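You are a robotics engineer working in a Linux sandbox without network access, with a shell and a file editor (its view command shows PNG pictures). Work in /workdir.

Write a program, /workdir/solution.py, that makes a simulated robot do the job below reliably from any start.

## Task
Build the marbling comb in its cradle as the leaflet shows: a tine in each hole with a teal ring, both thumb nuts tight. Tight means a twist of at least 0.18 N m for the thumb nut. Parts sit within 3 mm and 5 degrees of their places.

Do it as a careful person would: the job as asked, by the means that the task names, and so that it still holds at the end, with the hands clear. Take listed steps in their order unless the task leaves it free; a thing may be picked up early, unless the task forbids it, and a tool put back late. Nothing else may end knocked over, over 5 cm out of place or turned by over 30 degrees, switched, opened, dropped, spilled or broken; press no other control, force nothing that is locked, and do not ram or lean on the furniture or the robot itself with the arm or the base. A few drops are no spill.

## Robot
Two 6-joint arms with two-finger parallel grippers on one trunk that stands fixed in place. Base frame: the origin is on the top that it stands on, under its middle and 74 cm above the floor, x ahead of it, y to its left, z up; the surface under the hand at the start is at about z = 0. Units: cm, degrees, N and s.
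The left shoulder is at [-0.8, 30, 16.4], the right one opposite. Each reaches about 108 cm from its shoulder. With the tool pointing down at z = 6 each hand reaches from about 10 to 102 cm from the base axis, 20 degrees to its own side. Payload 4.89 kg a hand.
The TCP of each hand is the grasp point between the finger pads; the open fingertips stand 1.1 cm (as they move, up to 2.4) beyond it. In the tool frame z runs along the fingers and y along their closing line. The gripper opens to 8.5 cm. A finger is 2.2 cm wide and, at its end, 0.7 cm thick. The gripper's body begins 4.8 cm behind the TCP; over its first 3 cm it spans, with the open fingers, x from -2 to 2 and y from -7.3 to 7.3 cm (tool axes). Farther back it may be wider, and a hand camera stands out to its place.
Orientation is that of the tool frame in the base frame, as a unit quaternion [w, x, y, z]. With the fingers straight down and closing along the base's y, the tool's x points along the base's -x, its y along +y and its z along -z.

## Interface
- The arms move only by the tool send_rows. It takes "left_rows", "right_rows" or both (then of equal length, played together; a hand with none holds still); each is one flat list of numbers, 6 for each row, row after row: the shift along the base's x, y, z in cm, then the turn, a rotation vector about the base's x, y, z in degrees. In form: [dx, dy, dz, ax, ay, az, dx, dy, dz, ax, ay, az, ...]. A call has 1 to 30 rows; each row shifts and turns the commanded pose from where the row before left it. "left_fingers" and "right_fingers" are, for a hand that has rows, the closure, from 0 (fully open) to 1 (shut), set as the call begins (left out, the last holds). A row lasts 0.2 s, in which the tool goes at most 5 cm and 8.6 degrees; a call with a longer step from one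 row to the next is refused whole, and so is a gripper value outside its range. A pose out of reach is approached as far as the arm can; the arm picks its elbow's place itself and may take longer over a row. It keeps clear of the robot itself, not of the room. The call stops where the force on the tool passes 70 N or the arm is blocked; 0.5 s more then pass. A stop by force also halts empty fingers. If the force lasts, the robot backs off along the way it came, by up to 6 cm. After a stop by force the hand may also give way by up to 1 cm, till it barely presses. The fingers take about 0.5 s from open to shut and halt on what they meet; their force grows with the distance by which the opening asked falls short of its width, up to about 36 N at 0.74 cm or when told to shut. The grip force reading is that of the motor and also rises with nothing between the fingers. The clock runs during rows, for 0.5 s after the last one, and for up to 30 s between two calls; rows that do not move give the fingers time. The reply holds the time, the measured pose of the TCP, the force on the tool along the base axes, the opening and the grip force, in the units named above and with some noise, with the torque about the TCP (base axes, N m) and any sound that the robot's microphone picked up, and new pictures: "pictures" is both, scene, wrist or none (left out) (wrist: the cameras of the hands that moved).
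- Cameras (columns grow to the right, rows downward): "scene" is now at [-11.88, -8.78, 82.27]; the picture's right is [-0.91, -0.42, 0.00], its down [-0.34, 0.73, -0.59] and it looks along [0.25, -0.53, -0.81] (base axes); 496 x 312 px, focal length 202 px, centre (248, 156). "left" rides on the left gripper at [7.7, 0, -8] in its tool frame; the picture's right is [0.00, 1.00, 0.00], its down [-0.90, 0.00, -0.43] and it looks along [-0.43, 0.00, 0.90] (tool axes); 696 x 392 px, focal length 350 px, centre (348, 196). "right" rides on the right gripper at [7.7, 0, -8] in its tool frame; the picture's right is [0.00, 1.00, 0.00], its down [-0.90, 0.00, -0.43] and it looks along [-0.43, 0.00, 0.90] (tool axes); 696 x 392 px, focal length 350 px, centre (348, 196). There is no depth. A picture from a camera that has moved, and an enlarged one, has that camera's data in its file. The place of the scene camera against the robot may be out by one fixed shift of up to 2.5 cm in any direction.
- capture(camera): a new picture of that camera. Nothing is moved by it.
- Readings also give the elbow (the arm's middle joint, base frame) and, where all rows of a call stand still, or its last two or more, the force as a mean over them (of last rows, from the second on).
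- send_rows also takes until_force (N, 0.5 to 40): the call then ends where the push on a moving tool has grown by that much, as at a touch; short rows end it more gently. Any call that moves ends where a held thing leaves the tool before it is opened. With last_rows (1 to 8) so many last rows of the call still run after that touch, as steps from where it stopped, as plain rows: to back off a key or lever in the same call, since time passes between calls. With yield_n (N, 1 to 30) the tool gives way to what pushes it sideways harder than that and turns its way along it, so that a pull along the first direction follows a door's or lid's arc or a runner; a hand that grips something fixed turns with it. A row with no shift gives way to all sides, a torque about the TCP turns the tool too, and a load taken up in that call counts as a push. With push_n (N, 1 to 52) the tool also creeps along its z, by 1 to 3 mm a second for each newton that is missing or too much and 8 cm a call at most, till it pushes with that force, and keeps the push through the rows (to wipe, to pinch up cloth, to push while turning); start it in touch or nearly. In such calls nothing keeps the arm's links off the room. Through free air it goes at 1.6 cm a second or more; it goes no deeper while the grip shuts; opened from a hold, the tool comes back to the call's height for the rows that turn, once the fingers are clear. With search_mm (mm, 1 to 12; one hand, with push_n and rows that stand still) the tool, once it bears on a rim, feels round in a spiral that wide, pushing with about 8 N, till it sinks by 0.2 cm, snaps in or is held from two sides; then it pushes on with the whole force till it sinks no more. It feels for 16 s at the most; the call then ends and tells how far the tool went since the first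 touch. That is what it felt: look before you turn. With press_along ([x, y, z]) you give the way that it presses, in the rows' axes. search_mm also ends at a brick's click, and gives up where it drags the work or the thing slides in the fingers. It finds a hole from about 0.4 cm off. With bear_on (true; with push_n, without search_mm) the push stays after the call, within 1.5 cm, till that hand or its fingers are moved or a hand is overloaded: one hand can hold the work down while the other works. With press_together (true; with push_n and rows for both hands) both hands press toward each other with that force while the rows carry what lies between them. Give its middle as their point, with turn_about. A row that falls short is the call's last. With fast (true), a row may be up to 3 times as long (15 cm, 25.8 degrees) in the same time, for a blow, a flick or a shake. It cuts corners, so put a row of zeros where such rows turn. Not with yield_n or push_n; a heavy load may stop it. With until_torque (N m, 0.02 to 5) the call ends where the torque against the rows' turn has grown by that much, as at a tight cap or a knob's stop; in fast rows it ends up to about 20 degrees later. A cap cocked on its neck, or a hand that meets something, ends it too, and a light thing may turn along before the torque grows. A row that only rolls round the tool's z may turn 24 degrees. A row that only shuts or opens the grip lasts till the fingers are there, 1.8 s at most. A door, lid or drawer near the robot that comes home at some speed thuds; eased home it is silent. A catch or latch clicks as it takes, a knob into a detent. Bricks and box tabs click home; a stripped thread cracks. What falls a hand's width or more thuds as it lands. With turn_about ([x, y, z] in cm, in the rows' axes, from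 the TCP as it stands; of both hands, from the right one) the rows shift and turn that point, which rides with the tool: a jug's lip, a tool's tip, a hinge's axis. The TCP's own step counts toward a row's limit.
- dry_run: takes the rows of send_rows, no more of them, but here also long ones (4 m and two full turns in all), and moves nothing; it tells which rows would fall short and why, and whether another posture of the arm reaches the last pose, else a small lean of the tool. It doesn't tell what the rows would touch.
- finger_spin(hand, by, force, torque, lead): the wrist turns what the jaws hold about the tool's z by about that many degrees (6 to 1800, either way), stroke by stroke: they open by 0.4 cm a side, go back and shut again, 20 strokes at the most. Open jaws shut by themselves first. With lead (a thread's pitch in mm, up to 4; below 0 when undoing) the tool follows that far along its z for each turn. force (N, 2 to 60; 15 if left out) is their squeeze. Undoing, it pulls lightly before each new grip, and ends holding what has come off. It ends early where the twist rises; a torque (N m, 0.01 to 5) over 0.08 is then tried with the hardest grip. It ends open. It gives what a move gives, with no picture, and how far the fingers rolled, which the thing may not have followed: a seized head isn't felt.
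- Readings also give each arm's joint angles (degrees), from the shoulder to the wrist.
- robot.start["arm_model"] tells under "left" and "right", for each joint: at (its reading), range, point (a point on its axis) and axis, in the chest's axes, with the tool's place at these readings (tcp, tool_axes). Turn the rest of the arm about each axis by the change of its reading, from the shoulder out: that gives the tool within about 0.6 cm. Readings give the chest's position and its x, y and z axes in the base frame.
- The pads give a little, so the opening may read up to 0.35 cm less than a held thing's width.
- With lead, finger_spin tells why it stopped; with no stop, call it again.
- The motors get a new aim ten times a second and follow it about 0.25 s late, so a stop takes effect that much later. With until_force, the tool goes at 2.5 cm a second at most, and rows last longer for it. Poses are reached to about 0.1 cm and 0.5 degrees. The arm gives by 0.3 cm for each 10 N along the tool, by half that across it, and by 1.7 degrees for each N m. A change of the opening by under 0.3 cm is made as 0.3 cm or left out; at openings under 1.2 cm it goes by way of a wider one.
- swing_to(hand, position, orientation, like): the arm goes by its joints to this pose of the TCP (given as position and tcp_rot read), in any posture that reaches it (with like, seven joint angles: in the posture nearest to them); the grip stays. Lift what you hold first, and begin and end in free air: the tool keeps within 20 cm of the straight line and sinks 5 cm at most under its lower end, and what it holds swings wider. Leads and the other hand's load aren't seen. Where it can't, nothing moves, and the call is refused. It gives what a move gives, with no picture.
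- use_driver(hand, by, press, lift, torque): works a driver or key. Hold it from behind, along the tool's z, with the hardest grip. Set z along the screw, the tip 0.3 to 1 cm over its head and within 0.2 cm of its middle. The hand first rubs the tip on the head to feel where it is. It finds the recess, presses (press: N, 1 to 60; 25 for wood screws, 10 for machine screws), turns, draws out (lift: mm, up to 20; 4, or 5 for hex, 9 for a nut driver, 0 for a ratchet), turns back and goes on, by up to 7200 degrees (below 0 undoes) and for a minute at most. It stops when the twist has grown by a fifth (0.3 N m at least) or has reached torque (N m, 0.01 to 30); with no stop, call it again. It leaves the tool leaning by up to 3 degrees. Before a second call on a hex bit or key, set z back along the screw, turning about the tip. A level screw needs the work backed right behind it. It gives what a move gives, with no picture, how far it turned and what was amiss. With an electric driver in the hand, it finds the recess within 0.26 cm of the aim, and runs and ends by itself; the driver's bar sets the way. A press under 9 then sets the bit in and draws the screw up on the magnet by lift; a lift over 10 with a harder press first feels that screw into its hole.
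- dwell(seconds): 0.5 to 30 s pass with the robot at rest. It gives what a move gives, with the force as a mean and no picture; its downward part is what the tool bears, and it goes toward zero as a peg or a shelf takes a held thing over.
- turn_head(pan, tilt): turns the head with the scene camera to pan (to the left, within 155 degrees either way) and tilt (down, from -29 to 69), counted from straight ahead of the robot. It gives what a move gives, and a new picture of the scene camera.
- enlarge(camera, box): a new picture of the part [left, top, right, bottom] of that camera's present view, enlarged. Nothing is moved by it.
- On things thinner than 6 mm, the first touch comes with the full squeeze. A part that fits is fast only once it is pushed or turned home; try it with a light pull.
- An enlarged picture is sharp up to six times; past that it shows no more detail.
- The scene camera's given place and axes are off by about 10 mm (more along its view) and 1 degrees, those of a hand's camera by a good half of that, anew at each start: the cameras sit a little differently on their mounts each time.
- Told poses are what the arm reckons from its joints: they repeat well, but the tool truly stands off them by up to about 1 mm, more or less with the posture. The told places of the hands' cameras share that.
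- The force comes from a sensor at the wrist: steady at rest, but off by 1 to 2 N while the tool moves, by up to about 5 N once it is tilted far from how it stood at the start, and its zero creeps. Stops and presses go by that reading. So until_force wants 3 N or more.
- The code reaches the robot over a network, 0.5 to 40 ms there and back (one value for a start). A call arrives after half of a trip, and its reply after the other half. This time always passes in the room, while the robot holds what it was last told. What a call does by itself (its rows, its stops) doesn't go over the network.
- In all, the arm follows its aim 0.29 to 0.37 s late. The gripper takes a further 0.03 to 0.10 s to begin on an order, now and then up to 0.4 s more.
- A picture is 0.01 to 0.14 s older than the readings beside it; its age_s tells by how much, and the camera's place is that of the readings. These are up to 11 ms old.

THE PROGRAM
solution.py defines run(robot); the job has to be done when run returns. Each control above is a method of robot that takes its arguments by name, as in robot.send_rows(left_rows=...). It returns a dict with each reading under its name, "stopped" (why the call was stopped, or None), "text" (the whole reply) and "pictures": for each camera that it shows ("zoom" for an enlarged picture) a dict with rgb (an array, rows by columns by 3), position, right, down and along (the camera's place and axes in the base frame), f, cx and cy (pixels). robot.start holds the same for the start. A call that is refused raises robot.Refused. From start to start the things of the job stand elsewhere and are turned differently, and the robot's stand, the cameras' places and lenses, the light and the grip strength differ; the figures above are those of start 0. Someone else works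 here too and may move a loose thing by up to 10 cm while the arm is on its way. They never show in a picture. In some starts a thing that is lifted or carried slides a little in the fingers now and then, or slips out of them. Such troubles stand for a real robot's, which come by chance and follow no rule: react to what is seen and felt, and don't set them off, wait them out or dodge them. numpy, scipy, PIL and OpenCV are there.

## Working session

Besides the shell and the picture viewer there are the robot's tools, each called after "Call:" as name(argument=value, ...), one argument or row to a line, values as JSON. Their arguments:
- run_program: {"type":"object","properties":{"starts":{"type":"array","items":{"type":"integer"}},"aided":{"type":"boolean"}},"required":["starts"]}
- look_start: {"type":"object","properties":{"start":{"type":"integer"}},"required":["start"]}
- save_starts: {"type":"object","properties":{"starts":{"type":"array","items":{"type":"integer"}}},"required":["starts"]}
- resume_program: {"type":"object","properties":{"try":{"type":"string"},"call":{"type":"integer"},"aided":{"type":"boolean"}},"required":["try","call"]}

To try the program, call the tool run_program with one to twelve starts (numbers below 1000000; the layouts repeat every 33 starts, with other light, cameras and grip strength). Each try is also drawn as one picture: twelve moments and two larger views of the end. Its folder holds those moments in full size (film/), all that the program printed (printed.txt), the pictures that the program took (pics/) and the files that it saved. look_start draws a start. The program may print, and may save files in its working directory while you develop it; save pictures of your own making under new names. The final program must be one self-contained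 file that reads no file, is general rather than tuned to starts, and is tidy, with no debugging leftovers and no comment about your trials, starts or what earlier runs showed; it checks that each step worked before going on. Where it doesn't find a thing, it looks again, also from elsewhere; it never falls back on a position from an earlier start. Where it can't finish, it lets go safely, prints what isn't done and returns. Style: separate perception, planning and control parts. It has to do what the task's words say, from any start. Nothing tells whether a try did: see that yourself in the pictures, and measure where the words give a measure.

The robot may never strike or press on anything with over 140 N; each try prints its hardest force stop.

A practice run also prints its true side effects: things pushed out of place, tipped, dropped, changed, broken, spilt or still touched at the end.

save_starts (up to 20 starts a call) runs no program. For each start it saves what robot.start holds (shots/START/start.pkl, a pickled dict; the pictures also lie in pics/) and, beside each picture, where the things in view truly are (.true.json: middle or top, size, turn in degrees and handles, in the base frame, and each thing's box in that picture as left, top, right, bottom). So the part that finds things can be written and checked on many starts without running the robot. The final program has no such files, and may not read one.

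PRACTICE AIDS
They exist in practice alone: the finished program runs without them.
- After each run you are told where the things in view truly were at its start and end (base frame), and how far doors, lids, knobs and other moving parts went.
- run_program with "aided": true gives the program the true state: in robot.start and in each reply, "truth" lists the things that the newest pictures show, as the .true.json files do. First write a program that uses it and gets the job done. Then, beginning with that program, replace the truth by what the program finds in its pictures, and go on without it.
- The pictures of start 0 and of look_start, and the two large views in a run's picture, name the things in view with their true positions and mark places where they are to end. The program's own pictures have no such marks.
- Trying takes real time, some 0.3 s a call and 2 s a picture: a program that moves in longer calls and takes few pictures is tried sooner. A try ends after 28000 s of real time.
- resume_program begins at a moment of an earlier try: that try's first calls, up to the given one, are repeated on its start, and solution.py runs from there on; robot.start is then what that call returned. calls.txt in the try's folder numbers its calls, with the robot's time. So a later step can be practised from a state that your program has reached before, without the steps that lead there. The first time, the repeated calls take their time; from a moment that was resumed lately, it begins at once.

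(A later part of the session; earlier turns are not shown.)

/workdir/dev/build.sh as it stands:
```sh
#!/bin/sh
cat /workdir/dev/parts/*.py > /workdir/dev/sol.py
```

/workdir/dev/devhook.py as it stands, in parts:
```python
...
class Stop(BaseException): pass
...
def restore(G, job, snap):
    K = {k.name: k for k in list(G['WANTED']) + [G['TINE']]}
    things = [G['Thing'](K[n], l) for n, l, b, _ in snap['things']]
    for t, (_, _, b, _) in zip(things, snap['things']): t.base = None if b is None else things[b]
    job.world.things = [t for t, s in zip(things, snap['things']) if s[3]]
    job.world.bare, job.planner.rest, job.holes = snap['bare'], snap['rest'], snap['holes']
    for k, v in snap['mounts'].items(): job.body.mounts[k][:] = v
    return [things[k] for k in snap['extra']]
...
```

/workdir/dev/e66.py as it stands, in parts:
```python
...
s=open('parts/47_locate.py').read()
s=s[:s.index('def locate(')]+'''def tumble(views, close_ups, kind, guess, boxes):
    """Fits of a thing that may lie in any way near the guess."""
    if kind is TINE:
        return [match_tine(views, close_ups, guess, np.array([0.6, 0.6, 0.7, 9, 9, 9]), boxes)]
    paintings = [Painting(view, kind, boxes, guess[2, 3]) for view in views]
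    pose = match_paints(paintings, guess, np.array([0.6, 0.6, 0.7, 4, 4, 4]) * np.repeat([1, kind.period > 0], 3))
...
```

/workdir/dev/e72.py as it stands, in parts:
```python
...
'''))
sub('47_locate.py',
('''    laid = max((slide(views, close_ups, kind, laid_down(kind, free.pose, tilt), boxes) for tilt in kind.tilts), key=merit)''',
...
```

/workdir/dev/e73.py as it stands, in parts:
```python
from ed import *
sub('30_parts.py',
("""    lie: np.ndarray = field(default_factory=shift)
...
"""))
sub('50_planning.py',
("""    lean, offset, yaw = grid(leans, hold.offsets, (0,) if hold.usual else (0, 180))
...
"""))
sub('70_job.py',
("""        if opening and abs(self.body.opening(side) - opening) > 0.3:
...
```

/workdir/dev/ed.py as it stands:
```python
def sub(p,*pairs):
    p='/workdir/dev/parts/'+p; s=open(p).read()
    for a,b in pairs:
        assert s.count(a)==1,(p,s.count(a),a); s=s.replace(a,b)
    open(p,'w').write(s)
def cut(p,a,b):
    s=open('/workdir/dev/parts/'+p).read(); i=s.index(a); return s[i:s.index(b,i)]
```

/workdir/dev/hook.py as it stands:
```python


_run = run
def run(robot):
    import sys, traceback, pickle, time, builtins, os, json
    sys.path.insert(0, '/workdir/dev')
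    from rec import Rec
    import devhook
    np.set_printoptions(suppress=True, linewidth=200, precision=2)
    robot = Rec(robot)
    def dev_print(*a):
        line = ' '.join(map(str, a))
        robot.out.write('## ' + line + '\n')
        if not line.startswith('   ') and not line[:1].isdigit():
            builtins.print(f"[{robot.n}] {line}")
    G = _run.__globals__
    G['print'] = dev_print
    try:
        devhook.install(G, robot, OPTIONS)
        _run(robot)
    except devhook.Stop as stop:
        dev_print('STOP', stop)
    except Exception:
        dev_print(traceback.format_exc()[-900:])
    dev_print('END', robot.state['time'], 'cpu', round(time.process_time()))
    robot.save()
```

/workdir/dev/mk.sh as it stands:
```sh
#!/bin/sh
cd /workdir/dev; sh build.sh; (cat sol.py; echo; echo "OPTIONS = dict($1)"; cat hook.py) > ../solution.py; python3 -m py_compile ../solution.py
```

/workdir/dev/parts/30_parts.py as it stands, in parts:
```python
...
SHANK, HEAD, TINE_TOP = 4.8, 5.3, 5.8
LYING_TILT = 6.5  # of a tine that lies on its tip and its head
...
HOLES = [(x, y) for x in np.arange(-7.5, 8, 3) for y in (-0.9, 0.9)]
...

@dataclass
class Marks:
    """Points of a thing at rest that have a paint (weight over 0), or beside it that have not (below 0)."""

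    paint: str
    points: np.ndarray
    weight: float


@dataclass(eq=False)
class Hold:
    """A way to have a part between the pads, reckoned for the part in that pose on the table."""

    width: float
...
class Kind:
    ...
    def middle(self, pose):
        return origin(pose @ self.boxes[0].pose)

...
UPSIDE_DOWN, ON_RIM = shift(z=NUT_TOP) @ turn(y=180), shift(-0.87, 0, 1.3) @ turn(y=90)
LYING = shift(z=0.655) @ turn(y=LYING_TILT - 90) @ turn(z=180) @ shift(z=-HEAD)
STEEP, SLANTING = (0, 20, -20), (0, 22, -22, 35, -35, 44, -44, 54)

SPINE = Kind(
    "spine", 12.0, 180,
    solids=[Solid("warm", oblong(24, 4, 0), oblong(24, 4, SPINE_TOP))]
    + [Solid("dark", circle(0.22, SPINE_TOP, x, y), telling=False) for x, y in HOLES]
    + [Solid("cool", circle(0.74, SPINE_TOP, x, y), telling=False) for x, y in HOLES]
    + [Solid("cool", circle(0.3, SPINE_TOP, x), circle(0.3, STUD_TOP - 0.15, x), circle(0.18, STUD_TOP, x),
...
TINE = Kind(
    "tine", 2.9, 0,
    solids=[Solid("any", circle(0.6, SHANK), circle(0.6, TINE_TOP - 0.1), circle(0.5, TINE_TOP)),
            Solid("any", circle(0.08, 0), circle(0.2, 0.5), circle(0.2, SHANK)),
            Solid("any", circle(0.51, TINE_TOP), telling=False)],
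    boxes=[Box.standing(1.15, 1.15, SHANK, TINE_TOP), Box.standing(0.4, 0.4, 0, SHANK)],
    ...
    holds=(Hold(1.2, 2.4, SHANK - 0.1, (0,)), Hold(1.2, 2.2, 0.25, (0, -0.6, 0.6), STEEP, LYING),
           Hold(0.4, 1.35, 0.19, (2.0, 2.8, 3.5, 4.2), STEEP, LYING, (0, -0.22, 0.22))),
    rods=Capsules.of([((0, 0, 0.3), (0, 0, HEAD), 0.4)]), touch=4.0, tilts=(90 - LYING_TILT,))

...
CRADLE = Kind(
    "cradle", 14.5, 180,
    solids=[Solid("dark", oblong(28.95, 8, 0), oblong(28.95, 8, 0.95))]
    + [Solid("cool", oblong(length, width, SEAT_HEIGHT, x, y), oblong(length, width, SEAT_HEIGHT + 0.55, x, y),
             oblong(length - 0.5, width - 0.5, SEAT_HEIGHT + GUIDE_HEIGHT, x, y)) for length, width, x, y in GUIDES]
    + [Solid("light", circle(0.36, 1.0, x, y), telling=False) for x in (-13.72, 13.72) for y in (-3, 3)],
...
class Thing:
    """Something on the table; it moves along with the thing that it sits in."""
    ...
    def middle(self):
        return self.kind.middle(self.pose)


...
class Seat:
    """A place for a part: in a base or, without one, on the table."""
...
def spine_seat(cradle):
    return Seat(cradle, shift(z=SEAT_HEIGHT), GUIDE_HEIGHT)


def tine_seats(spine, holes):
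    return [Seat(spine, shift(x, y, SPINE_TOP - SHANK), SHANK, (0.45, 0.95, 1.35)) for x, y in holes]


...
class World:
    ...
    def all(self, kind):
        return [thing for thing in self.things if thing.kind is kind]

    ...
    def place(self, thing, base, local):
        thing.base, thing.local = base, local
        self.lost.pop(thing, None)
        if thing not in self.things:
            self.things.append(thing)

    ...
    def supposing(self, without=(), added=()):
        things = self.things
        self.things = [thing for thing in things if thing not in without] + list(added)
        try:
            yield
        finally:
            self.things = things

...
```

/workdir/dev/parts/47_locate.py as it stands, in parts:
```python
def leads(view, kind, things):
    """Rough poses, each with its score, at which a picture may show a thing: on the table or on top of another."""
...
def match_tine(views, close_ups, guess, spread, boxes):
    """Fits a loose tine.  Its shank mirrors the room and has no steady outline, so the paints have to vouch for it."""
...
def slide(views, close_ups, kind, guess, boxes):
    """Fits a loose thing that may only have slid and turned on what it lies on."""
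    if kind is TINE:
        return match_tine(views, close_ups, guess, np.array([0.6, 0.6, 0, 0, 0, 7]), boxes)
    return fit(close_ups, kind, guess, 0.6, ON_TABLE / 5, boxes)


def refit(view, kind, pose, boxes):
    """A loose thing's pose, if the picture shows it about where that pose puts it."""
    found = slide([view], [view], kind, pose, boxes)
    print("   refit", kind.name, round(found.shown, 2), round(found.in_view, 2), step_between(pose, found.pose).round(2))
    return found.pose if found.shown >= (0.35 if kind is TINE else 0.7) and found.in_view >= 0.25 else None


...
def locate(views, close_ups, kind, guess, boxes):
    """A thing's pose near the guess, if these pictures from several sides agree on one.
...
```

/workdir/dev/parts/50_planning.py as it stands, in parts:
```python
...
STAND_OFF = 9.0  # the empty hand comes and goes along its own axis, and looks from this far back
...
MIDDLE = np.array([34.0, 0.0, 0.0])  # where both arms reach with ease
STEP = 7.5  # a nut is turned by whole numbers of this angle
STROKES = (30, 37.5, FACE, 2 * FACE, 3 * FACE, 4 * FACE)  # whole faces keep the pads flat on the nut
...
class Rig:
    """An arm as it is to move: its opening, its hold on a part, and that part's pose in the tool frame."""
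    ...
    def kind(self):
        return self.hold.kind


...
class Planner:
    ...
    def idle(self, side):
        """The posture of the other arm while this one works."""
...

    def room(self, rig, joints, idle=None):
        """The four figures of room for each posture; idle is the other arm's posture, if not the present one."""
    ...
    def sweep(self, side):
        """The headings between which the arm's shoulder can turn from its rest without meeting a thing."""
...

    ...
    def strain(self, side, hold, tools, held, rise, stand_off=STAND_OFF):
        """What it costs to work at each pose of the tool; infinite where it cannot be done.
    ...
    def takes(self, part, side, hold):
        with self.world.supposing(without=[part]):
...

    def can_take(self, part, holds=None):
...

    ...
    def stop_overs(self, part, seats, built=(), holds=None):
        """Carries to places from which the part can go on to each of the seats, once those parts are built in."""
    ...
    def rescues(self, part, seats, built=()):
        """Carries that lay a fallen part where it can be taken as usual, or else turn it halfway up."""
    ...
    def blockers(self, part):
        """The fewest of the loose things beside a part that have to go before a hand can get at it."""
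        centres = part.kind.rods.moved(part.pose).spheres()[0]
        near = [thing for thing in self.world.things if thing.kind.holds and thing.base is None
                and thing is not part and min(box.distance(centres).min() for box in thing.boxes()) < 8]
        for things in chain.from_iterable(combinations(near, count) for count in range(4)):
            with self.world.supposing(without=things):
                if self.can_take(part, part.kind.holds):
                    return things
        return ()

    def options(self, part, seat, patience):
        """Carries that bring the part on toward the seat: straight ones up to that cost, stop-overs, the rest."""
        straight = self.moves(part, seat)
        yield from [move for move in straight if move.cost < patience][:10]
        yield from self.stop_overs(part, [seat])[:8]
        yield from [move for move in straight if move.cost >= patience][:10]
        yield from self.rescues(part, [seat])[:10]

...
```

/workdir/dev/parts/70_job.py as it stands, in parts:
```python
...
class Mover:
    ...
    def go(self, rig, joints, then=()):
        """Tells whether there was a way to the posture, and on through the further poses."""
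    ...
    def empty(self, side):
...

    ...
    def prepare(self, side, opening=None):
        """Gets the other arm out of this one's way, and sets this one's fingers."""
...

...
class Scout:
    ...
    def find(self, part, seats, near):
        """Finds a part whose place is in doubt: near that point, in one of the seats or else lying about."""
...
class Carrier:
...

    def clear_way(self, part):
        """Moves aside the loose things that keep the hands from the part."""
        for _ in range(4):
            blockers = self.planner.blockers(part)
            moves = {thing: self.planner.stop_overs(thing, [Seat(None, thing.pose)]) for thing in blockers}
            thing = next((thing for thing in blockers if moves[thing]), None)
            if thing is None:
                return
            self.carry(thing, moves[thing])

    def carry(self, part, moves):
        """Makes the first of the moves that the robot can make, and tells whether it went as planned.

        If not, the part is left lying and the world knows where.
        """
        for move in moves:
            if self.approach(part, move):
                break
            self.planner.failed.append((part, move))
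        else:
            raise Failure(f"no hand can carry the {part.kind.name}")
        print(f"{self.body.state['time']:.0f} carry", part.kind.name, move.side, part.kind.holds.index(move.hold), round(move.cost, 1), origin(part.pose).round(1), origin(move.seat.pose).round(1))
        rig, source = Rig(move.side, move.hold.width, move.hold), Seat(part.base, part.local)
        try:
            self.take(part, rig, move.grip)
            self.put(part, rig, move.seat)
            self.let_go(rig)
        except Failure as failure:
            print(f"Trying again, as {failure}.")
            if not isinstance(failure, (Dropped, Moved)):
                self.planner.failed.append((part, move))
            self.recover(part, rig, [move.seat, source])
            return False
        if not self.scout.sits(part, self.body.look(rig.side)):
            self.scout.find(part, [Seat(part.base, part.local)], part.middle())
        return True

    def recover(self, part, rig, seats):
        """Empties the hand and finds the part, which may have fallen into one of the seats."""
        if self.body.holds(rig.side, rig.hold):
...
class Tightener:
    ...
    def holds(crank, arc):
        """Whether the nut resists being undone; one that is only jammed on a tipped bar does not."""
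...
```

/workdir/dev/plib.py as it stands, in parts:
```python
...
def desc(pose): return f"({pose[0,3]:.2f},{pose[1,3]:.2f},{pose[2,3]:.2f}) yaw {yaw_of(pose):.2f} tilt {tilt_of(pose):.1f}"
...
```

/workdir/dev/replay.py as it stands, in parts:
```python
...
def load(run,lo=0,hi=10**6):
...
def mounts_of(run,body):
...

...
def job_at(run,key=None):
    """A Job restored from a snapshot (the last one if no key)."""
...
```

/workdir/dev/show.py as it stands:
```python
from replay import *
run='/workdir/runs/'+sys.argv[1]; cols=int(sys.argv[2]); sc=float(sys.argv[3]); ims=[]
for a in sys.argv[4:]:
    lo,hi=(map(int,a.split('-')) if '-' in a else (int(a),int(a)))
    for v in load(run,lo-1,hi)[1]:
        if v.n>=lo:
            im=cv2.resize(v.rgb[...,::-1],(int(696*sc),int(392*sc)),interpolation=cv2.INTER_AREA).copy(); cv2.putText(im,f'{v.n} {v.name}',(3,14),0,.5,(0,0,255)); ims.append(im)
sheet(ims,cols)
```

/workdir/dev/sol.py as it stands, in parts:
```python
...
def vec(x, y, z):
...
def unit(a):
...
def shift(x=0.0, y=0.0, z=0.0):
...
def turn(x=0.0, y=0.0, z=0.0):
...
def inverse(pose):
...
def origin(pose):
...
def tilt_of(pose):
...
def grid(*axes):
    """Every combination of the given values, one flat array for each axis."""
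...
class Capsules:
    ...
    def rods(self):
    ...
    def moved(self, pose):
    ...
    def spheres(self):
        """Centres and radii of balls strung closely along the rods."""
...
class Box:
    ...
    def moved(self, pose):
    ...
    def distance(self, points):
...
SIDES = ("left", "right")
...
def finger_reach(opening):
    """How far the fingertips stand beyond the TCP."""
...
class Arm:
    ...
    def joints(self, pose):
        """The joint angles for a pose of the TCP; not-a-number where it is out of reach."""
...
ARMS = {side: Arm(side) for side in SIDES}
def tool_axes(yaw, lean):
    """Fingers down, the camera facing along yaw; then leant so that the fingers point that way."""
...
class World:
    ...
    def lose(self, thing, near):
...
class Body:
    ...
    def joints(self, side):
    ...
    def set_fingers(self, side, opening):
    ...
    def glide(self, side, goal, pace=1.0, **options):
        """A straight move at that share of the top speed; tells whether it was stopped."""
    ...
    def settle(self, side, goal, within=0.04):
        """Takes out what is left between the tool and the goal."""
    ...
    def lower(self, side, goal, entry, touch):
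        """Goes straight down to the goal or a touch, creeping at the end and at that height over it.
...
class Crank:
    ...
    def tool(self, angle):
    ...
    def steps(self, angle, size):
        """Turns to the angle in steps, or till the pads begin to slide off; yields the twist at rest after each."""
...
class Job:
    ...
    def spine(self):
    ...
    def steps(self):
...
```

View /workdir/pics/m.png

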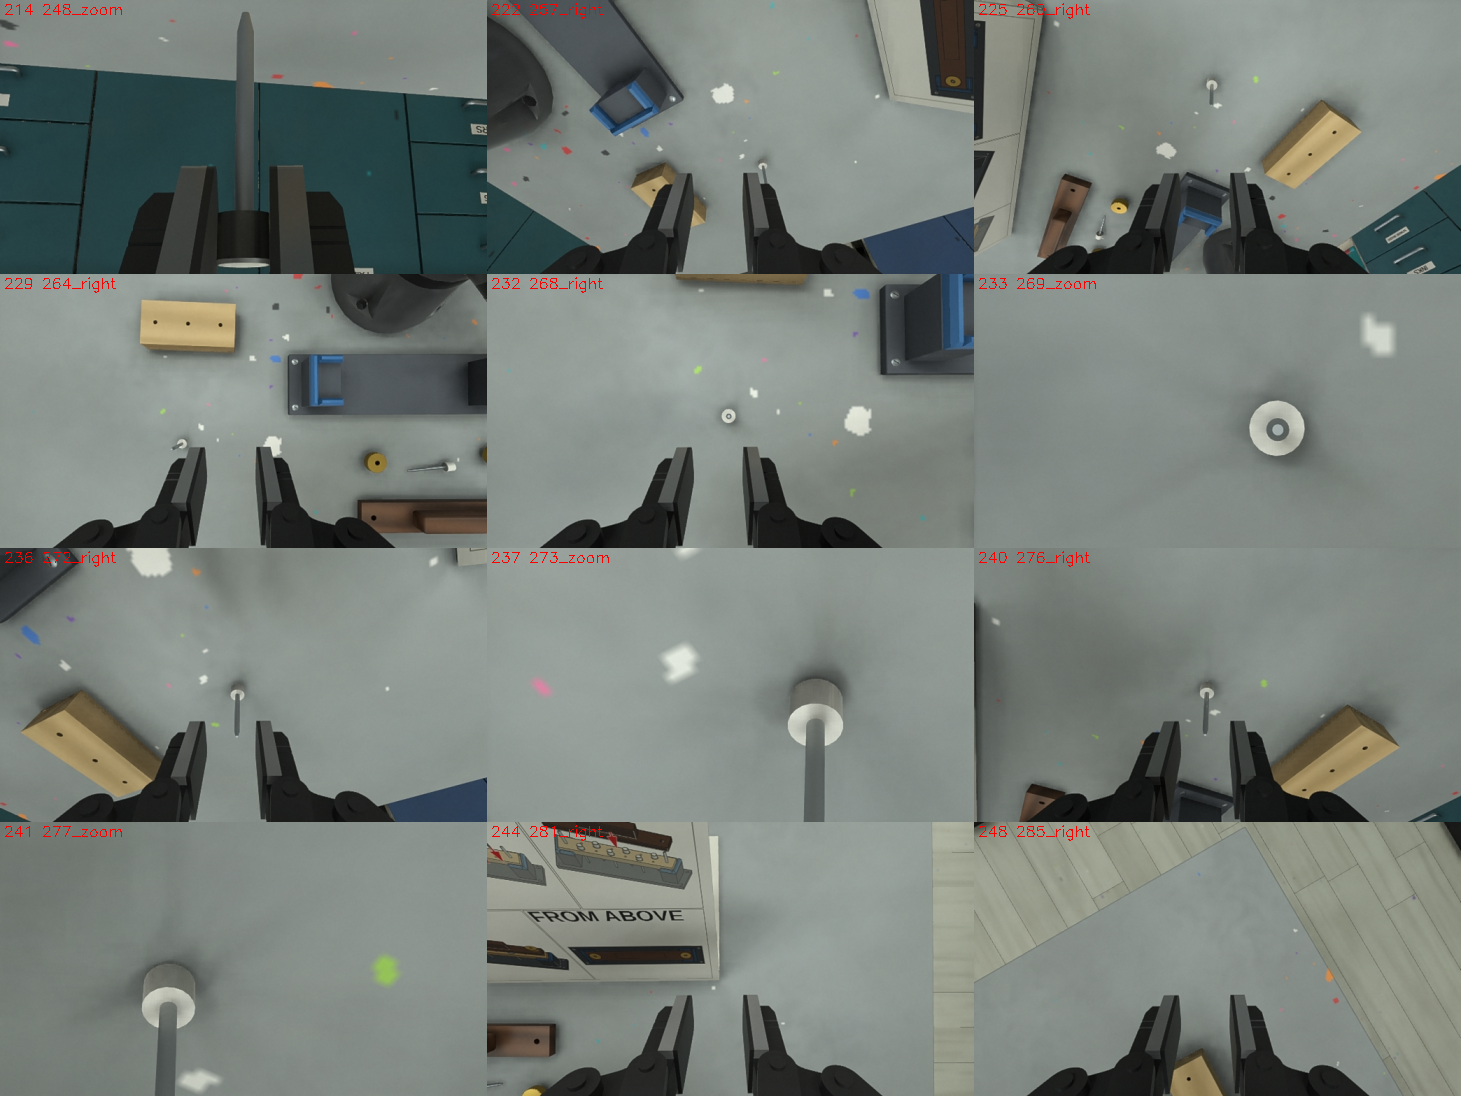

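```bash
cd /workdir/dev; cat > e74.py <<'EOF'
from ed import *
sub('30_parts.py',
("""LYING = shift(z=0.655) @ turn(y=LYING_TILT - 90) @ turn(z=180) @ shift(z=-HEAD)
""","""LYING = shift(z=0.655) @ turn(y=LYING_TILT - 90) @ turn(z=180) @ shift(z=-HEAD)
ON_HEAD = shift(z=TINE_TOP) @ turn(y=180)
"""),
("STEEP, LYING, (0, -0.22, 0.22))),","STEEP, LYING, (0, -0.22, 0.22)),\n           Hold(1.2, 2.4, 0.25, (0,), (44, -44, 54), ON_HEAD)),"),
("tilts=(90 - LYING_TILT,))","tilts=(90 - LYING_TILT, 180))"))
sub('47_locate.py',
("""    if kind is TINE:
        return match_tine(views, close_ups, guess, np.array([0.6, 0.6, 0, 0, 0, 7]), boxes)
""","""    if kind is TINE and tilt_of(guess) < 170:
        return match_tine(views, close_ups, guess, np.array([0.6, 0.6, 0, 0, 0, 7]), boxes)
"""))
sub('50_planning.py',
("""STEP = 7.5  #""","""DRAG, DRAG_LEANS = 4.5, (0, 30, 45, 60, 70)  # how far a tine is drawn along under the fingertips, and how they lean
STEP = 7.5  #"""),
("""@dataclass
class Stroke:
""","""@dataclass
class Drag:
    \"\"\"The shut fingers of a hand bear on a tine at that pose of the tool, and go that way.\"\"\"

    cost: float
    side: str
    tool: np.ndarray
    way: np.ndarray


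@dataclass
class Stroke:
"""),
("""    def options(self, part, seat, patience):
""","""    def drags(self, tine):
        \"\"\"Ways to draw a fallen tine toward the open; the fingertips reach a little beyond its shank.\"\"\"
        height, beyond, heading, lean, flip = grid((1.0, 2.3, 3.5), (0.45, 1.0), np.arange(0, 360, 20), DRAG_LEANS,
                                                   (0, 180))
        ways, corner = origin(turn(z=heading) @ shift(x=-DRAG)), shift(x=np.where(lean, 1.1, -1.1))
        tools = (shift(*carry(tine.pose, vec(0, 0, height)).T) @ turn(z=heading) @ shift(beyond, 0, 0.15)
                 @ tool_axes(0, lean) @ corner @ turn(z=flip) @ shift(z=-finger_reach(0)))
        centres, boxes = tine.kind.rods.moved(tine.pose).spheres()[0], self.world.boxes(but=[tine])
        now, soon, then = (np.min([box.distance(centres + share * ways[:, None]).min(-1) for box in boxes], 0)
                           for share in (0, 0.3, 1))
        gains = np.minimum(then, 4) - np.minimum(now, 4) + 0.25 * ways @ unit(MIDDLE - tine.middle())
        costs = 3 * (DRAG - gains) + 2 * (1 - beyond) + (SHANK - height) / 3 + lean / 30
        useful, shut, drags = (gains > 0.8) & (soon > now - 0.15), replace(tine.kind.holds[0], opening=0.0), []
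        tools, ways, costs = tools[useful], ways[useful], costs[useful]
        for side in SIDES if useful.any() else ():
            with self.world.supposing(without=[tine]):
                totals = costs + sum(self.strain(side, shut, poses, inverse(tools) @ tine.pose, 0.5)
                                     for poses in (tools, shift(*ways.T) @ tools)) / 2
            drags += [Drag(totals[k], side, tools[k], ways[k]) for k in np.flatnonzero(np.isfinite(totals))]
        return sorted(drags, key=lambda drag: drag.cost)

    def options(self, part, seat, patience):
"""),
("""        for things in chain.from_iterable(combinations(near, count) for count in range(4)):""",
 """        for things in chain.from_iterable(combinations(near, count) for count in (1, 2, 3)):"""))
a=cut('70_job.py','    def clear_way(self, part):','    def carry(self, part, moves):')
sub('70_job.py',(a,'''    def clear_way(self, part):
        """Makes room for a hand at the part: loose things are moved aside, or a tine is drawn into the open."""
        for _ in range(5):
            if self.planner.can_take(part, part.kind.holds):
                return
            for thing in self.planner.blockers(part):
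                if moves := self.planner.stop_overs(thing, [Seat(None, thing.pose)]):
                    self.carry(thing, moves)
                    break
            else:
                if not (part.kind is TINE and part.base is None and self.drag(part)):
                    return

    def drag(self, tine):
        """Tells whether a hand could get to the tine; it is then looked for anew."""
        body = self.body
        for drag in self.planner.drags(tine)[:12]:
            side, end = drag.side, shift(*drag.way) @ drag.tool
            self.mover.prepare(side)
            body.set_fingers(side, 0)
            if self.mover.go(self.mover.empty(side), ARMS[side].joints(drag.tool @ shift(z=-STAND_OFF)),
                             [drag.tool, end, end @ shift(z=-STAND_OFF)]):
                break
        else:
            return False
        print(f"{body.state['time']:.0f} drag", side, round(drag.cost, 1), tine.middle().round(1), drag.way.round(1), round(tilt_of(drag.tool)))
        try:
            body.glide(side, shift(z=0.5) @ drag.tool @ shift(z=-2), 0.3, until_force=7)
            if not body.glide(side, shift(z=0.5) @ drag.tool, 0.1, until_force=4):
                body.lower(side, shift(z=-0.7) @ drag.tool, 0.7, 3.0)
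            body.glide(side, shift(*drag.way) @ body.pose(side), 0.08, until_force=14)
        except Dropped:  # it was only ever under the fingers
            pass
        body.glide(side, shift(z=0.5) @ body.pose(side) @ shift(z=-STAND_OFF), 0.3)
        self.mover.prepare(side, TINE.holds[0].opening)
        self.scout.find(tine, [], tine.middle() + drag.way / 2)
        return True

'''))
EOF
python3 e74.py; sh build.sh; cat > t59.py <<'EOF'
from replay import *
import time
for r in sys.argv[1:]:
    job,extra,keys=job_at('/workdir/runs/'+r); w,p=job.world,job.planner
    for t in w.all(TINE):
        if t.base is None and not p.can_take(t,TINE.holds):
            t0=time.time(); d=p.drags(t); print(r,t.middle().round(1),len(d),round(time.time()-t0,1))
            for k in d[:4]: print('   ',k.side,round(k.cost,1),k.way.round(1),round(180-tilt_of(k.tool)),origin(k.tool@shift(z=2.42)).round(1))
EOF
python3 t59.py 047_start409 047_start416 047_start418 047_start419 044_start330
cat > t60.py <<'EOF'
from replay import *
run='/workdir/runs/047_start412'
job,extra,keys=job_at(run,[k for k in pickle.load(open(run+'/snaps.pkl','rb')) if k[1]=='find'][-1]); w,p=job.world,job.planner
body,views,_=load(run,228,242); mounts_of(run,body)
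wh=[v for v in views if v.whole is v][1:]; cl=[v for v in views if v.whole is not v]
g=max(leads(views[0],TINE,w.things),key=lambda l:l[1]); print(TINE.middle(g[0]),g[1])
for n in (2,3):
    pose=locate(wh[:n],cl[:n],TINE,g[0],w.boxes()); print(None if pose is None else desc(pose))
part=extra[0]; w.place(part,None,pose)
print([(s[0],k,int(np.isfinite(p.takes(part,s,h)).sum())) for s in SIDES for k,h in enumerate(TINE.holds)])
c=w.all(CRADLE)[0]; sp=Thing(SPINE,spine_seat(c).local,c)
m=p.rescues(part,tine_seats(sp,[HOLES[0],HOLES[-1]]),[sp]); print([(k.side,round(k.cost,1),desc(k.seat.pose)) for k in m[:3]])
for v in wh: print(refit(v,TINE,pose,w.boxes(but=[part])) is not None)
EOF
python3 t60.py
```

```text
047_start409 [ 42.5 -38.    0.7] 0 0.2
047_start416 [ 16.4 -26.    0.7] 0 0.3
047_start418 [ 25.9 -51.6   0.7] 0 0.3
047_start419 [17.7 21.1  1.6] 0 0.3
044_start330 [ 33.8 -44.6   0.7] 0 0.2
[ 14.4   -55.65    0.655] 0.5511968121243019
   tine shown [0.   0.98 0.12 0.   0.  ]
   tine shown [0.05 0.99 0.1  0.   0.  ]
   laid -0.0 102 0.0 83 True 0.01 0.0
None
   tine shown [0.   0.8  0.27 0.   0.  ]
   tine shown [0.03 0.98 0.24 0.   0.  ]
   laid -0.0 101 -0.0 84 True -0.06 0.0
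NoneTraceback (most recent call last):
  File "/workdir/dev/t60.py", line 10, in <module>
    print([(s[0],k,int(np.isfinite(p.takes(part,s,h)).sum())) for s in SIDES for k,h in enumerate(TINE.holds)])
                                   ~~~~~~~^^^^^^^^^^
  File "/workdir/dev/sol.py", line 1512, in takes
    return self.ways(side, hold, part.pose, lift_for(part)) + grips(hold)[1][:, None]
                                            ~~~~~~~~^^^^^^
  File "/workdir/dev/sol.py", line 1673, in lift_for
    return max(LOW_FLOOR + 0.5 - part.pose[2, 3], least)
                                 ~~~~~~~~~^^^^^^
TypeError: 'NoneType' object is not subscriptable
```

```bash
cd /workdir/dev; sed -i 's/shift(x=np.where(lean, 1.1, -1.1))/shift(x=np.where(lean, -1.1, 1.1))/' parts/50_planning.py; sh build.sh; python3 t59.py 047_start409 047_start416 047_start418 047_start419 044_start330
sed -i 's/^g=max.*/g=[flat(28.5,-68.8,float(sys.argv[1]))@LYING]/' t60.py; python3 t60.py 0;  python3 t60.py 130
```

```text
047_start409 [ 42.5 -38.    0.7] 99 0.3
    right 3.7 [-3.4  2.9  0. ] 0 [ 42.  -39.7   0.7]
    right 4.0 [-3.4  2.9  0. ] 0 [ 41.8 -40.9   0.6]
    right 4.1 [-2.3  3.9  0. ] 0 [ 42.  -39.7   0.7]
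    right 4.1 [-2.3  3.9  0. ] 0 [ 42.  -39.7   0.7]
047_start416 [ 16.4 -26.    0.7] 99 0.4
    left 3.2 [-2.3  3.9  0. ] 0 [ 19.2 -25.1   0.5]
    left 3.5 [-2.3  3.9  0. ] 0 [ 17.8 -24.9   0.6]
    left 3.6 [-2.3  3.9  0. ] 0 [ 20.4 -24.7   0.3]
    left 3.8 [-2.3  3.9  0. ] 0 [ 18.9 -24.6   0.5]
047_start418 [ 25.9 -51.6   0.7] 0 0.3
047_start419 [17.7 21.1  1.6] 0 0.3
044_start330 [ 33.8 -44.6   0.7] 30 0.2
    right 12.3 [0.8 4.4 0. ] 0 [ 33.4 -47.5   0.6]
    right 12.3 [0.8 4.4 0. ] 0 [ 33.4 -47.5   0.6]
    left 12.8 [0.8 4.4 0. ] 30 [ 33.2 -48.3   1.2]
    left 12.8 [0.8 4.4 0. ] 30 [ 33.2 -48.3   1.2]
   tine shown [0.79 0.1  0.   0.01 0.37]
   tine shown [0.84 0.   0.   0.   0.48]
   laid 0.0 66 0.96 180 False 0.96 1.0
(28.19,-69.44,5.80) yaw 7.98 tilt 180.0
   tine shown [0.82 0.11 0.   0.   0.26]
   tine shown [0.69 0.09 0.   0.   0.43]
   laid 0.0 78 0.93 180 False 0.93 1.0
(28.17,-69.46,5.80) yaw 16.25 tilt 180.0
[('l', 0, 0), ('l', 1, 0), ('l', 2, 0), ('l', 3, 0), ('r', 0, 0), ('r', 1, 0), ('r', 2, 81), ('r', 3, 60)]
[('right', np.float64(6.2), '(34.00,-57.27,0.06) yaw 90.00 tilt 83.5'), ('right', np.float64(6.2), '(34.00,-57.27,0.06) yaw 90.00 tilt 83.5')]
   refit tine 1.0 1.0 [ 0.01  0.02  0.    0.   -0.   -0.  ]
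True
   refit tine 0.84 0.98 [ 0.  0. -0.  0.  0. -0.]
True
   refit tine 0.57 0.98 [-0.1   0.18  0.    0.    0.    0.  ]
True
   tine shown [0.87 0.22 0.   0.   0.53]
   tine shown [0.81 0.2  0.   0.   0.51]
   laid 0.22 88 0.96 180 False 0.96 1.0
(28.19,-69.44,5.80) yaw 131.66 tilt 180.0
   tine shown [0.77 0.39 0.   0.01 0.6 ]
   tine shown [0.69 0.39 0.02 0.   0.46]
   laid 0.38 93 0.96 180 False 0.96 1.0
(28.17,-69.46,5.80) yaw 116.61 tilt 180.0
[('l', 0, 0), ('l', 1, 0), ('l', 2, 0), ('l', 3, 0), ('r', 0, 0), ('r', 1, 0), ('r', 2, 80), ('r', 3, 62)]
[('right', np.float64(6.2), '(34.00,-57.27,0.06) yaw 90.00 tilt 83.5'), ('right', np.float64(6.3), '(34.00,-57.27,0.06) yaw 90.00 tilt 83.5')]
   refit tine 1.0 1.0 [ 0.    0.02  0.   -0.   -0.   -0.  ]
True
   refit tine 0.86 0.98 [ 0.01  0.01 -0.    0.    0.   -0.  ]
True
   refit tine 0.92 0.98 [ 0.02 -0.06  0.    0.   -0.    0.  ]
True
```

```bash
cd /workdir/dev; python3 - <<'EOF'
from ed import *
sub('50_planning.py',("shift(beyond, 0, 0.15)","shift(beyond, 0, 0.45)"),("grid((1.0, 2.3, 3.5), (0.45, 1.0), np.arange(0, 360, 20), DRAG_LEANS,\n                                                   (0, 180))",
"grid((1.0, 2.3, 3.5, HEAD), (0.45, 1.0), np.arange(0, 360, 15),\n                                                   DRAG_LEANS, (0, 180))"))
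EOF
sh build.sh; python3 t59.py 047_start409 047_start416 047_start418 047_start419; cat > t61.py <<'EOF'
from replay import *
job,extra,keys=job_at('/workdir/runs/'+sys.argv[1]); w,p=job.world,job.planner
t=[t for t in w.all(TINE) if t.base is None and not p.can_take(t,TINE.holds)][0]
st=p.strain
def spy(side,hold,tools,held,rise,*a):
    arm=ARMS[side]; j=arm.joints(tools); r=p.room(Rig(side,0.0),j,p.idle(side))
    print(side,len(tools),'limits ok',(r[:,0]>=0).sum(),'gap ok',(r[:,1]>=0.12).sum(),'both',((r[:,0]>=0)&(r[:,1]>=.12)).sum(),'best gap',r[r[:,0]>=0,1].max(initial=-9).round(2),p.sweep(side))
    c=st(side,hold,tools,held,rise,*a); print('  finite',np.isfinite(c).sum()); return c
p.strain=spy; p.drags(t)
EOF
python3 t61.py 047_start418; python3 t61.py 047_start419
```

```text
047_start409 [ 42.5 -38.    0.7] 225 0.5
    right 2.4 [-3.2  3.2  0. ] 0 [ 42.4 -38.    1.2]
    left 2.6 [-3.2  3.2  0. ] 0 [ 42.4 -38.    1.2]
    right 2.8 [-3.2  3.2  0. ] 0 [ 42.  -39.7   1. ]
    right 3.1 [-3.2  3.2  0. ] 0 [ 41.8 -40.9   0.9]
047_start416 [ 16.4 -26.    0.7] 264 0.7
    left 2.8 [-2.3  3.9  0. ] 0 [ 16.  -25.4   1.1]
    left 3.0 [-2.3  3.9  0. ] 0 [ 20.4 -24.7   0.6]
    left 3.0 [-2.3  3.9  0. ] 0 [ 16.  -25.4   1.1]
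    left 3.0 [-2.3  3.9  0. ] 0 [ 19.2 -25.1   0.8]
047_start418 [ 25.9 -51.6   0.7] 44 0.5
    right 9.1 [4.3 1.2 0. ] 30 [ 24.5 -52.    1.7]
    right 9.1 [4.3 1.2 0. ] 30 [ 24.5 -52.    1.7]
    right 9.1 [3.9 2.3 0. ] 45 [ 24.3 -52.5   1.9]
    right 9.1 [3.9 2.3 0. ] 45 [ 24.3 -52.5   1.9]
047_start419 [17.7 21.1  1.6] 0 0.5
left 720 limits ok 284 gap ok 20 both 20 best gap 0.67 (np.float64(-183.0), np.float64(183.0))
  finite 20
left 720 limits ok 336 gap ok 126 both 120 best gap 1.77 (np.float64(-183.0), np.float64(183.0))
  finite 96
right 720 limits ok 318 gap ok 88 both 38 best gap 0.74 (np.float64(-41.0), np.float64(183.0))
  finite 30
right 720 limits ok 414 gap ok 393 both 211 best gap 1.87 (np.float64(-41.0), np.float64(183.0))
  finite 193
left 480 limits ok 383 gap ok 0 both 0 best gap 0.03 (np.float64(-183.0), np.float64(183.0))
  finite 0
left 480 limits ok 388 gap ok 262 both 252 best gap 2.14 (np.float64(-183.0), np.float64(183.0))
  finite 245
right 480 limits ok 432 gap ok 0 both 0 best gap -0.46 (np.float64(-183.0), np.float64(183.0))
  finite 0
right 480 limits ok 432 gap ok 110 both 110 best gap 1.99 (np.float64(-183.0), np.float64(183.0))
  finite 110
```

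```bash
cd /workdir/dev; cat >> t61.py <<'EOF'
p.strain=st
for o in w.things:
    if o is not t and o.kind is not CRADLE:
        with w.supposing(without=[o]): print(o.kind.name,o.middle().round(),len(p.drags(t)))
EOF
python3 t61.py 047_start419 | tail -14; python3 show.py 047_start419 3 0.7 130-160
```

```text
right 480 limits ok 432 gap ok 110 both 110 best gap 1.99 (np.float64(-183.0), np.float64(183.0))
  finite 110
leaflet [41.  1. 12.] 0
tine holder [38. 44.  1.] 0
tine holder [ 7. -9.  1.] 0
handle bar [21. 10.  1.] 0
thumb nut [-6. 12.  1.] 0
thumb nut [56. 35.  1.] 0
spine [14. 20.  6.] 6
tine [14. 22.  7.] 0
tine [13. 19.  7.] 0
tine [ 9. 14.  7.] 0
tine [10. 18.  7.] 0
tine [18. 23.  7.] 0
```

View /workdir/pics/m.png

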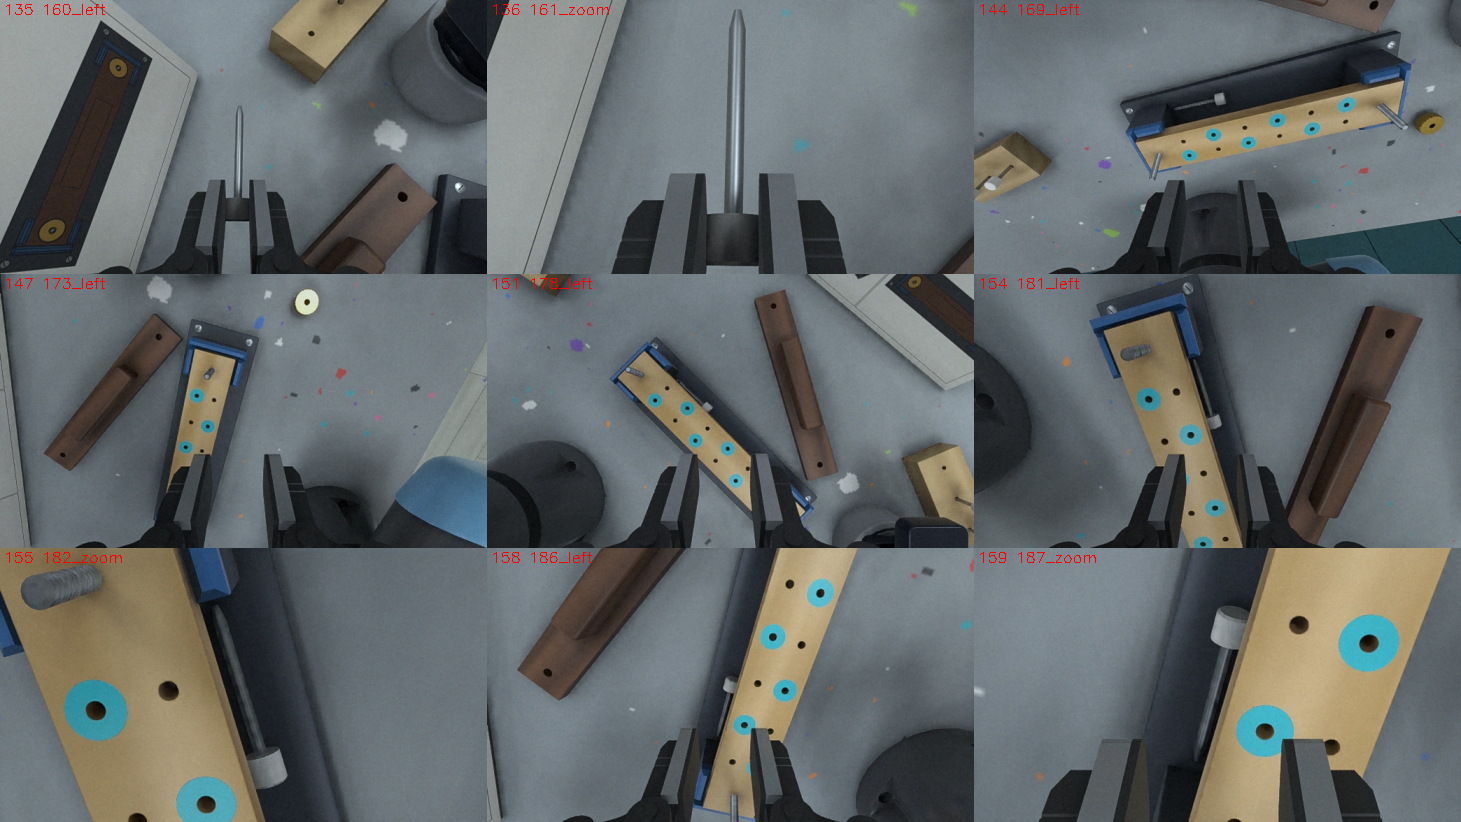

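```bash
cd /workdir/dev; python3 - <<'EOF'
from ed import *
a=cut('50_planning.py','    def drags(self, tine):','    def options(self, part, seat, patience):')
sub('50_planning.py',(a,'''    def drags(self, tine):
        """Ways to draw a fallen tine toward the open, the best first; the fingertips reach a little beyond it."""
        place, beyond, above, heading, lean, flip = grid((1.0, 2.2, 3.4, HEAD), (0.45, 1.0), (0.25, 0.55, 0.9),
                                                         np.arange(0, 360, 20), DRAG_LEANS, (0, 180))
        ways, corner = origin(turn(z=heading) @ shift(x=-DRAG)), shift(x=np.where(lean, -1.1, 1.1))
        tools = (shift(*carry(tine.pose, vec(0, 0, place)).T) @ turn(z=heading) @ shift(beyond, 0, above)
                 @ tool_axes(0, lean) @ corner @ turn(z=flip) @ shift(z=-finger_reach(0)))
        centres, boxes = tine.kind.rods.moved(tine.pose).spheres()[0], self.world.boxes(but=[tine])
        now, soon, then = (np.min([box.distance(centres + share * ways[:, None]).min(-1) for box in boxes], 0)
                           for share in (0, 0.3, 1))
        gains = np.minimum(then, 4) - np.minimum(now, 4) + 0.25 * ways @ unit(MIDDLE - tine.middle())
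        costs = 3 * (DRAG - gains) + 2 * (1 - beyond) + np.abs(place - 3.4) / 1.5 + lean / 30 + above
        useful, shut, drags = (gains > 0.8) & (soon > now - 0.15), replace(tine.kind.holds[0], opening=0.0), []
        tools, ways, costs = tools[useful], ways[useful], costs[useful]
        for side in SIDES if useful.any() else ():
            totals = costs + sum(self.strain(side, shut, poses, inverse(tools) @ tine.pose, 0.0)
                                 for poses in (tools, shift(*ways.T) @ tools)) / 2
            drags += [Drag(totals[k], side, tools[k], ways[k]) for k in np.flatnonzero(np.isfinite(totals))]
        return sorted(drags, key=lambda drag: drag.cost)

'''))
sub('70_job.py',("""            body.glide(side, shift(z=0.5) @ drag.tool @ shift(z=-2), 0.3, until_force=7)
            if not body.glide(side, shift(z=0.5) @ drag.tool, 0.1, until_force=4):
                body.lower(side, shift(z=-0.7) @ drag.tool, 0.7, 3.0)
""","""            if not body.glide(side, drag.tool, 0.3, until_force=5):
                body.settle(side, drag.tool, 0.1)
                body.lower(side, shift(z=-1.0) @ drag.tool, 0.6, 3.0)
"""))
EOF
sh build.sh; python3 t59.py 047_start409 047_start416 047_start418 047_start419; python3 - <<'EOF'
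import pickle
for s in (409,416,418,419): print(s,sorted(pickle.load(open(f'/workdir/runs/047_start{s}/snaps.pkl','rb'))))
EOF
cat rec.py; grep -l "restore" *.py; tail -3 ../runs/047_start409/calls.txt
```

```text
047_start409 [ 42.5 -38.    0.7] 406 1.3
    right 3.9 [-3.4  2.9  0. ] 0 [ 42.  -39.8   1.1]
    right 4.0 [-3.4  2.9  0. ] 0 [ 42.  -39.8   1.4]
    right 4.6 [-3.4  2.9  0. ] 0 [ 41.7 -41.    0.9]
    right 4.7 [-2.3  3.9  0. ] 0 [ 42.  -39.8   1.4]
047_start416 [ 16.4 -26.    0.7] 654 1.9
    left 2.8 [-2.3  3.9  0. ] 0 [ 18.1 -25.4   1.3]
    left 3.3 [-2.3  3.9  0. ] 0 [ 19.3 -25.1   0.6]
    left 3.4 [-2.3  3.9  0. ] 0 [ 19.3 -25.1   0.9]
    left 3.5 [-2.3  3.9  0. ] 0 [ 19.3 -25.1   1.2]
047_start418 [ 25.9 -51.6   0.7] 43 1.2
    right 11.5 [4.2 1.5 0. ] 30 [ 24.6 -52.1   2.1]
    right 11.5 [4.2 1.5 0. ] 30 [ 24.6 -52.1   2.1]
    right 11.8 [4.2 1.5 0. ] 45 [ 24.7 -52.    2.3]
    right 11.8 [4.2 1.5 0. ] 45 [ 24.7 -52.    2.3]
047_start419 [17.7 21.1  1.6] 0 1.3
409 [(31, 'carry'), (64, 'carry'), (85, 'find'), (96, 'carry'), (127, 'carry'), (163, 'carry'), (197, 'carry'), (227, 'carry'), (258, 'carry'), (277, 'find'), (291, 'carry'), (321, 'carry'), (401, 'carry'), (472, 'carry'), (491, 'find'), (502, 'carry'), (530, 'carry'), (530, 'end')]
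416 [(36, 'carry'), (67, 'carry'), (99, 'carry'), (133, 'carry'), (154, 'find'), (167, 'carry'), (192, 'carry'), (228, 'find'), (239, 'carry'), (258, 'find'), (269, 'carry'), (298, 'carry'), (326, 'carry'), (346, 'find'), (360, 'carry'), (386, 'carry'), (418, 'carry'), (448, 'carry'), (473, 'carry'), (505, 'carry'), (535, 'carry'), (535, 'end')]
418 [(28, 'carry'), (56, 'carry'), (89, 'carry'), (108, 'find'), (125, 'carry'), (144, 'find'), (155, 'carry'), (188, 'carry'), (221, 'carry'), (245, 'carry'), (275, 'carry'), (294, 'find'), (308, 'carry'), (338, 'carry'), (368, 'carry'), (400, 'carry'), (418, 'find'), (435, 'carry'), (450, 'find'), (461, 'carry'), (461, 'end')]
419 [(28, 'carry'), (59, 'carry'), (79, 'find'), (93, 'carry'), (120, 'carry'), (141, 'find'), (159, 'carry'), (166, 'find'), (179, 'carry'), (210, 'carry'), (227, 'find'), (241, 'carry'), (257, 'find'), (268, 'carry'), (298, 'carry'), (331, 'carry'), (361, 'carry'), (389, 'carry'), (414, 'carry'), (414, 'end')]
import pickle, numpy as np
class Rec:
    """wraps the robot, keeps the readings of each picture"""
    def __init__(s,robot): s._r=robot; s.start=robot.start; s.Refused=robot.Refused; s.log=[]; s.n=0; s.out=open('trace.txt','w',buffering=1); s.state={k:v for k,v in robot.start.items() if k not in('pictures','arm_model')}; s.first=dict(s.state)
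    def __getattr__(s,name):
        f=getattr(s._r,name)
        def g(**k):
            s.n+=1; r=f(**k); s.state.update({a:b for a,b in r.items() if a!='pictures'}); st=s.state
            if name in('capture','enlarge'): s.log.append((name,k['camera'],dict(s.state)))
            line=f"{s.n} {st['time']:.1f} {name}"
            for side in('left','right'):
                if side+'_rows' in k and name=='send_rows':
                    R=np.reshape(k[side+'_rows'],(-1,6))
                    line+=f" {side[0]} n{len(R)} d{R.sum(0).round(2).tolist()} {({a:round(b,2) for a,b in k.items() if 'rows' not in a}) or ''} p{st[side+'_position']} F{st[side+'_ft_force']} T{st[side+'_ft_torque']} o{st[side+'_opening']} g{st[side+'_grip_force']} {('TOUCH' if 'as much as was asked' in (r['stopped'] or '') else (r['stopped'] or ''))}"
            snd=[l for l in r['text'].split('\n') if 'sound' in l.lower() or 'heard' in l.lower()]
            s.out.write(line.replace(', ',' ')+(' '+' '.join(snd)[:80] if snd else '')+'\n')
            return r
        return g
    def save(s): pickle.dump((s.first,s.log),open('states.pkl','wb'))
devhook.py
replay.py
531 757.1 s dry_run
532 763.8 s send_rows
533 766.8 s send_rows
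```

```bash
cd /workdir/dev; cat > x_resume.py <<'EOF'
# practice only: goes on from the snapshot that suits the resumed moment
import glob
J=G['Job']; steps=J.steps; now=robot.start['time']; best=None
for f in glob.glob('/workdir/runs/%s/snaps.pkl'%opt['runs']):
    for k,s in pickle.load(open(f,'rb')).items():
        d=abs(s['state']['time']-now)/10+sum(np.abs(np.subtract(s['state'][x+'_position'],robot.start.get(x+'_position',s['state'][x+'_position']))).sum() for x in('left','right'))
        if best is None or d<best[0]: best=(d,f,k,s)
G['print']('resume',best[:3])
def my_steps(self):
    S=steps(self)
    if not self.world.things:
        extra=restore(G,self,best[3]); self.body.state=dict(best[3]['state'],**self.body.state)
        if best[2][1]=='find': self.world.lose(extra[0],self.body.pose(min(G['SIDES'],key=lambda s:self.body.pose(s)[2,3]))[:3,3])
    del S['find the parts']
    if self.spine.base is not None: del S['fetch the far parts']
    return S
J.steps=my_steps
C=G['Carrier']; carry=C.carry; done=[]
def my_carry(self,part,moves):
    ok=carry(self,part,moves); done.append(ok)
    if sum(done)>=opt.get('carries',99): raise Stop('enough')
    return ok
C.carry=my_carry
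if opt.get('tines_only'):
    def stop(self): raise Stop('tines set')
    J.lay_bar=stop
EOF
sh mk.sh "extra='/workdir/dev/x_resume.py',runs='047_*',carries=3,tines_only=True"
```

```text
(no output)
```

Call:
resume_program(
  try="047_start409",
  call=530,
)

```text
start 409: the program ran to its end; ended at 890 s after 92 calls; force stops 0; side effects: none; picture: runs/048_start409/film.png
truly, at the start (base frame, cm): comb spine middle [6.5, -23.7, 2.4], turned -161.0 degrees; comb tine middle [13.0, -74.2, 3.3], turned -58.0 degrees; comb tine middle [15.2, -77.6, 3.3], turned -58.0 degrees; comb tine middle [17.5, -80.9, 3.3], turned -58.0 degrees; comb handle bar middle [31.6, -54.8, 1.8], turned 76.0 degrees; thumb nut middle [34.4, -33.3, 0.7], turned -137.0 degrees; thumb nut middle [9.2, -53.3, 0.7], turned 158.0 degrees; tine holder middle [15.3, -77.6, 1.4], turned -56.0 degrees
truly, at the end (base frame, cm): comb spine middle [20.4, -41.1, 7.2], turned -90.0 degrees; comb tine middle [19.5, -33.6, 4.3], turned 15.0 degrees; comb tine middle [19.5, -45.5, 4.3], turned -29.0 degrees; comb tine middle [21.3, -36.5, 4.3], turned -105.0 degrees; comb tine middle [21.4, -42.5, 4.3], turned 46.0 degrees; comb tine middle [19.5, -39.5, 4.3], turned 15.0 degrees; comb tine middle [21.3, -48.6, 4.3], turned -65.0 degrees; comb handle bar middle [31.6, -54.8, 1.8], turned 76.0 degrees; thumb nut middle [34.4, -33.3, 0.7], turned -137.0 degrees; thumb nut middle [30.0, -18.0, 0.7], turned 158.0 degrees; comb leaflet middle [52.9, -40.1, 13.3], turned -93.0 degrees; frame leaflet middle [51.9, 45.0, 13.3], turned -90.0 degrees; short frame bar middle [23.0, 27.1, 0.9], turned 3.0 degrees; short frame bar middle [23.0, 19.1, 0.9], turned -3.0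 degrees
[0] resume (np.float64(0.030000000000001137), '/workdir/runs/047_start409/snaps.pkl', (530, 'carry'))
[92] STOP tines set
[92] END 889.7 cpu 17
```

Call:
resume_program(
  try="047_start416",
  call=535,
)

```text
start 416: the program ran to its end; ended at 1291 s after 292 calls; force stops 0; side effects: none; picture: runs/049_start416/film.png
truly, at the start (base frame, cm): comb spine middle [32.4, -43.6, 2.4], turned -102.0 degrees; comb tine middle [21.4, -11.6, 3.3], turned -55.0 degrees; comb tine middle [23.6, -15.0, 3.3], turned -55.0 degrees; comb tine middle [25.7, -18.4, 3.3], turned -55.0 degrees; comb handle bar middle [22.3, -67.4, 1.8], turned 179.0 degrees; thumb nut middle [34.9, -23.5, 0.7], turned -92.0 degrees; thumb nut middle [37.9, -63.6, 0.7], turned -23.0 degrees; comb leaflet middle [50.0, -35.6, 13.3], turned -90.0 degrees; tine holder middle [23.5, -15.0, 1.4], turned -57.0 degrees; tine holder middle [16.2, -78.9, 1.4], turned -112.0 degrees
truly, at the end (base frame, cm): comb spine middle [20.5, -41.0, 7.2], turned -90.0 degrees; comb tine middle [19.7, -33.6, 4.3], turned -60.0 degrees; comb tine middle [21.4, -36.6, 4.3], turned -135.0 degrees; comb tine middle [18.5, -25.4, 0.4], turned -78.0 degrees; comb tine middle [19.6, -45.6, 4.3], turned 172.0 degrees; comb handle bar middle [29.9, -66.0, 1.8], turned -120.0 degrees; thumb nut middle [34.9, -23.5, 0.7], turned -92.0 degrees; thumb nut middle [28.0, -24.1, 0.7], turned 49.0 degrees
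[0] resume (np.float64(0.060000000000005826), '/workdir/runs/047_start416/snaps.pkl', (535, 'carry'))
[99] A step failed, as no hand can carry the tine.
[195] A step failed, as no hand can carry the tine.
[290] A step failed, as no hand can carry the tine.
[292] Not done: set the tines, lay the handle bar, start the nuts, tighten the nuts.
[292] END 1290.9 cpu 114
```

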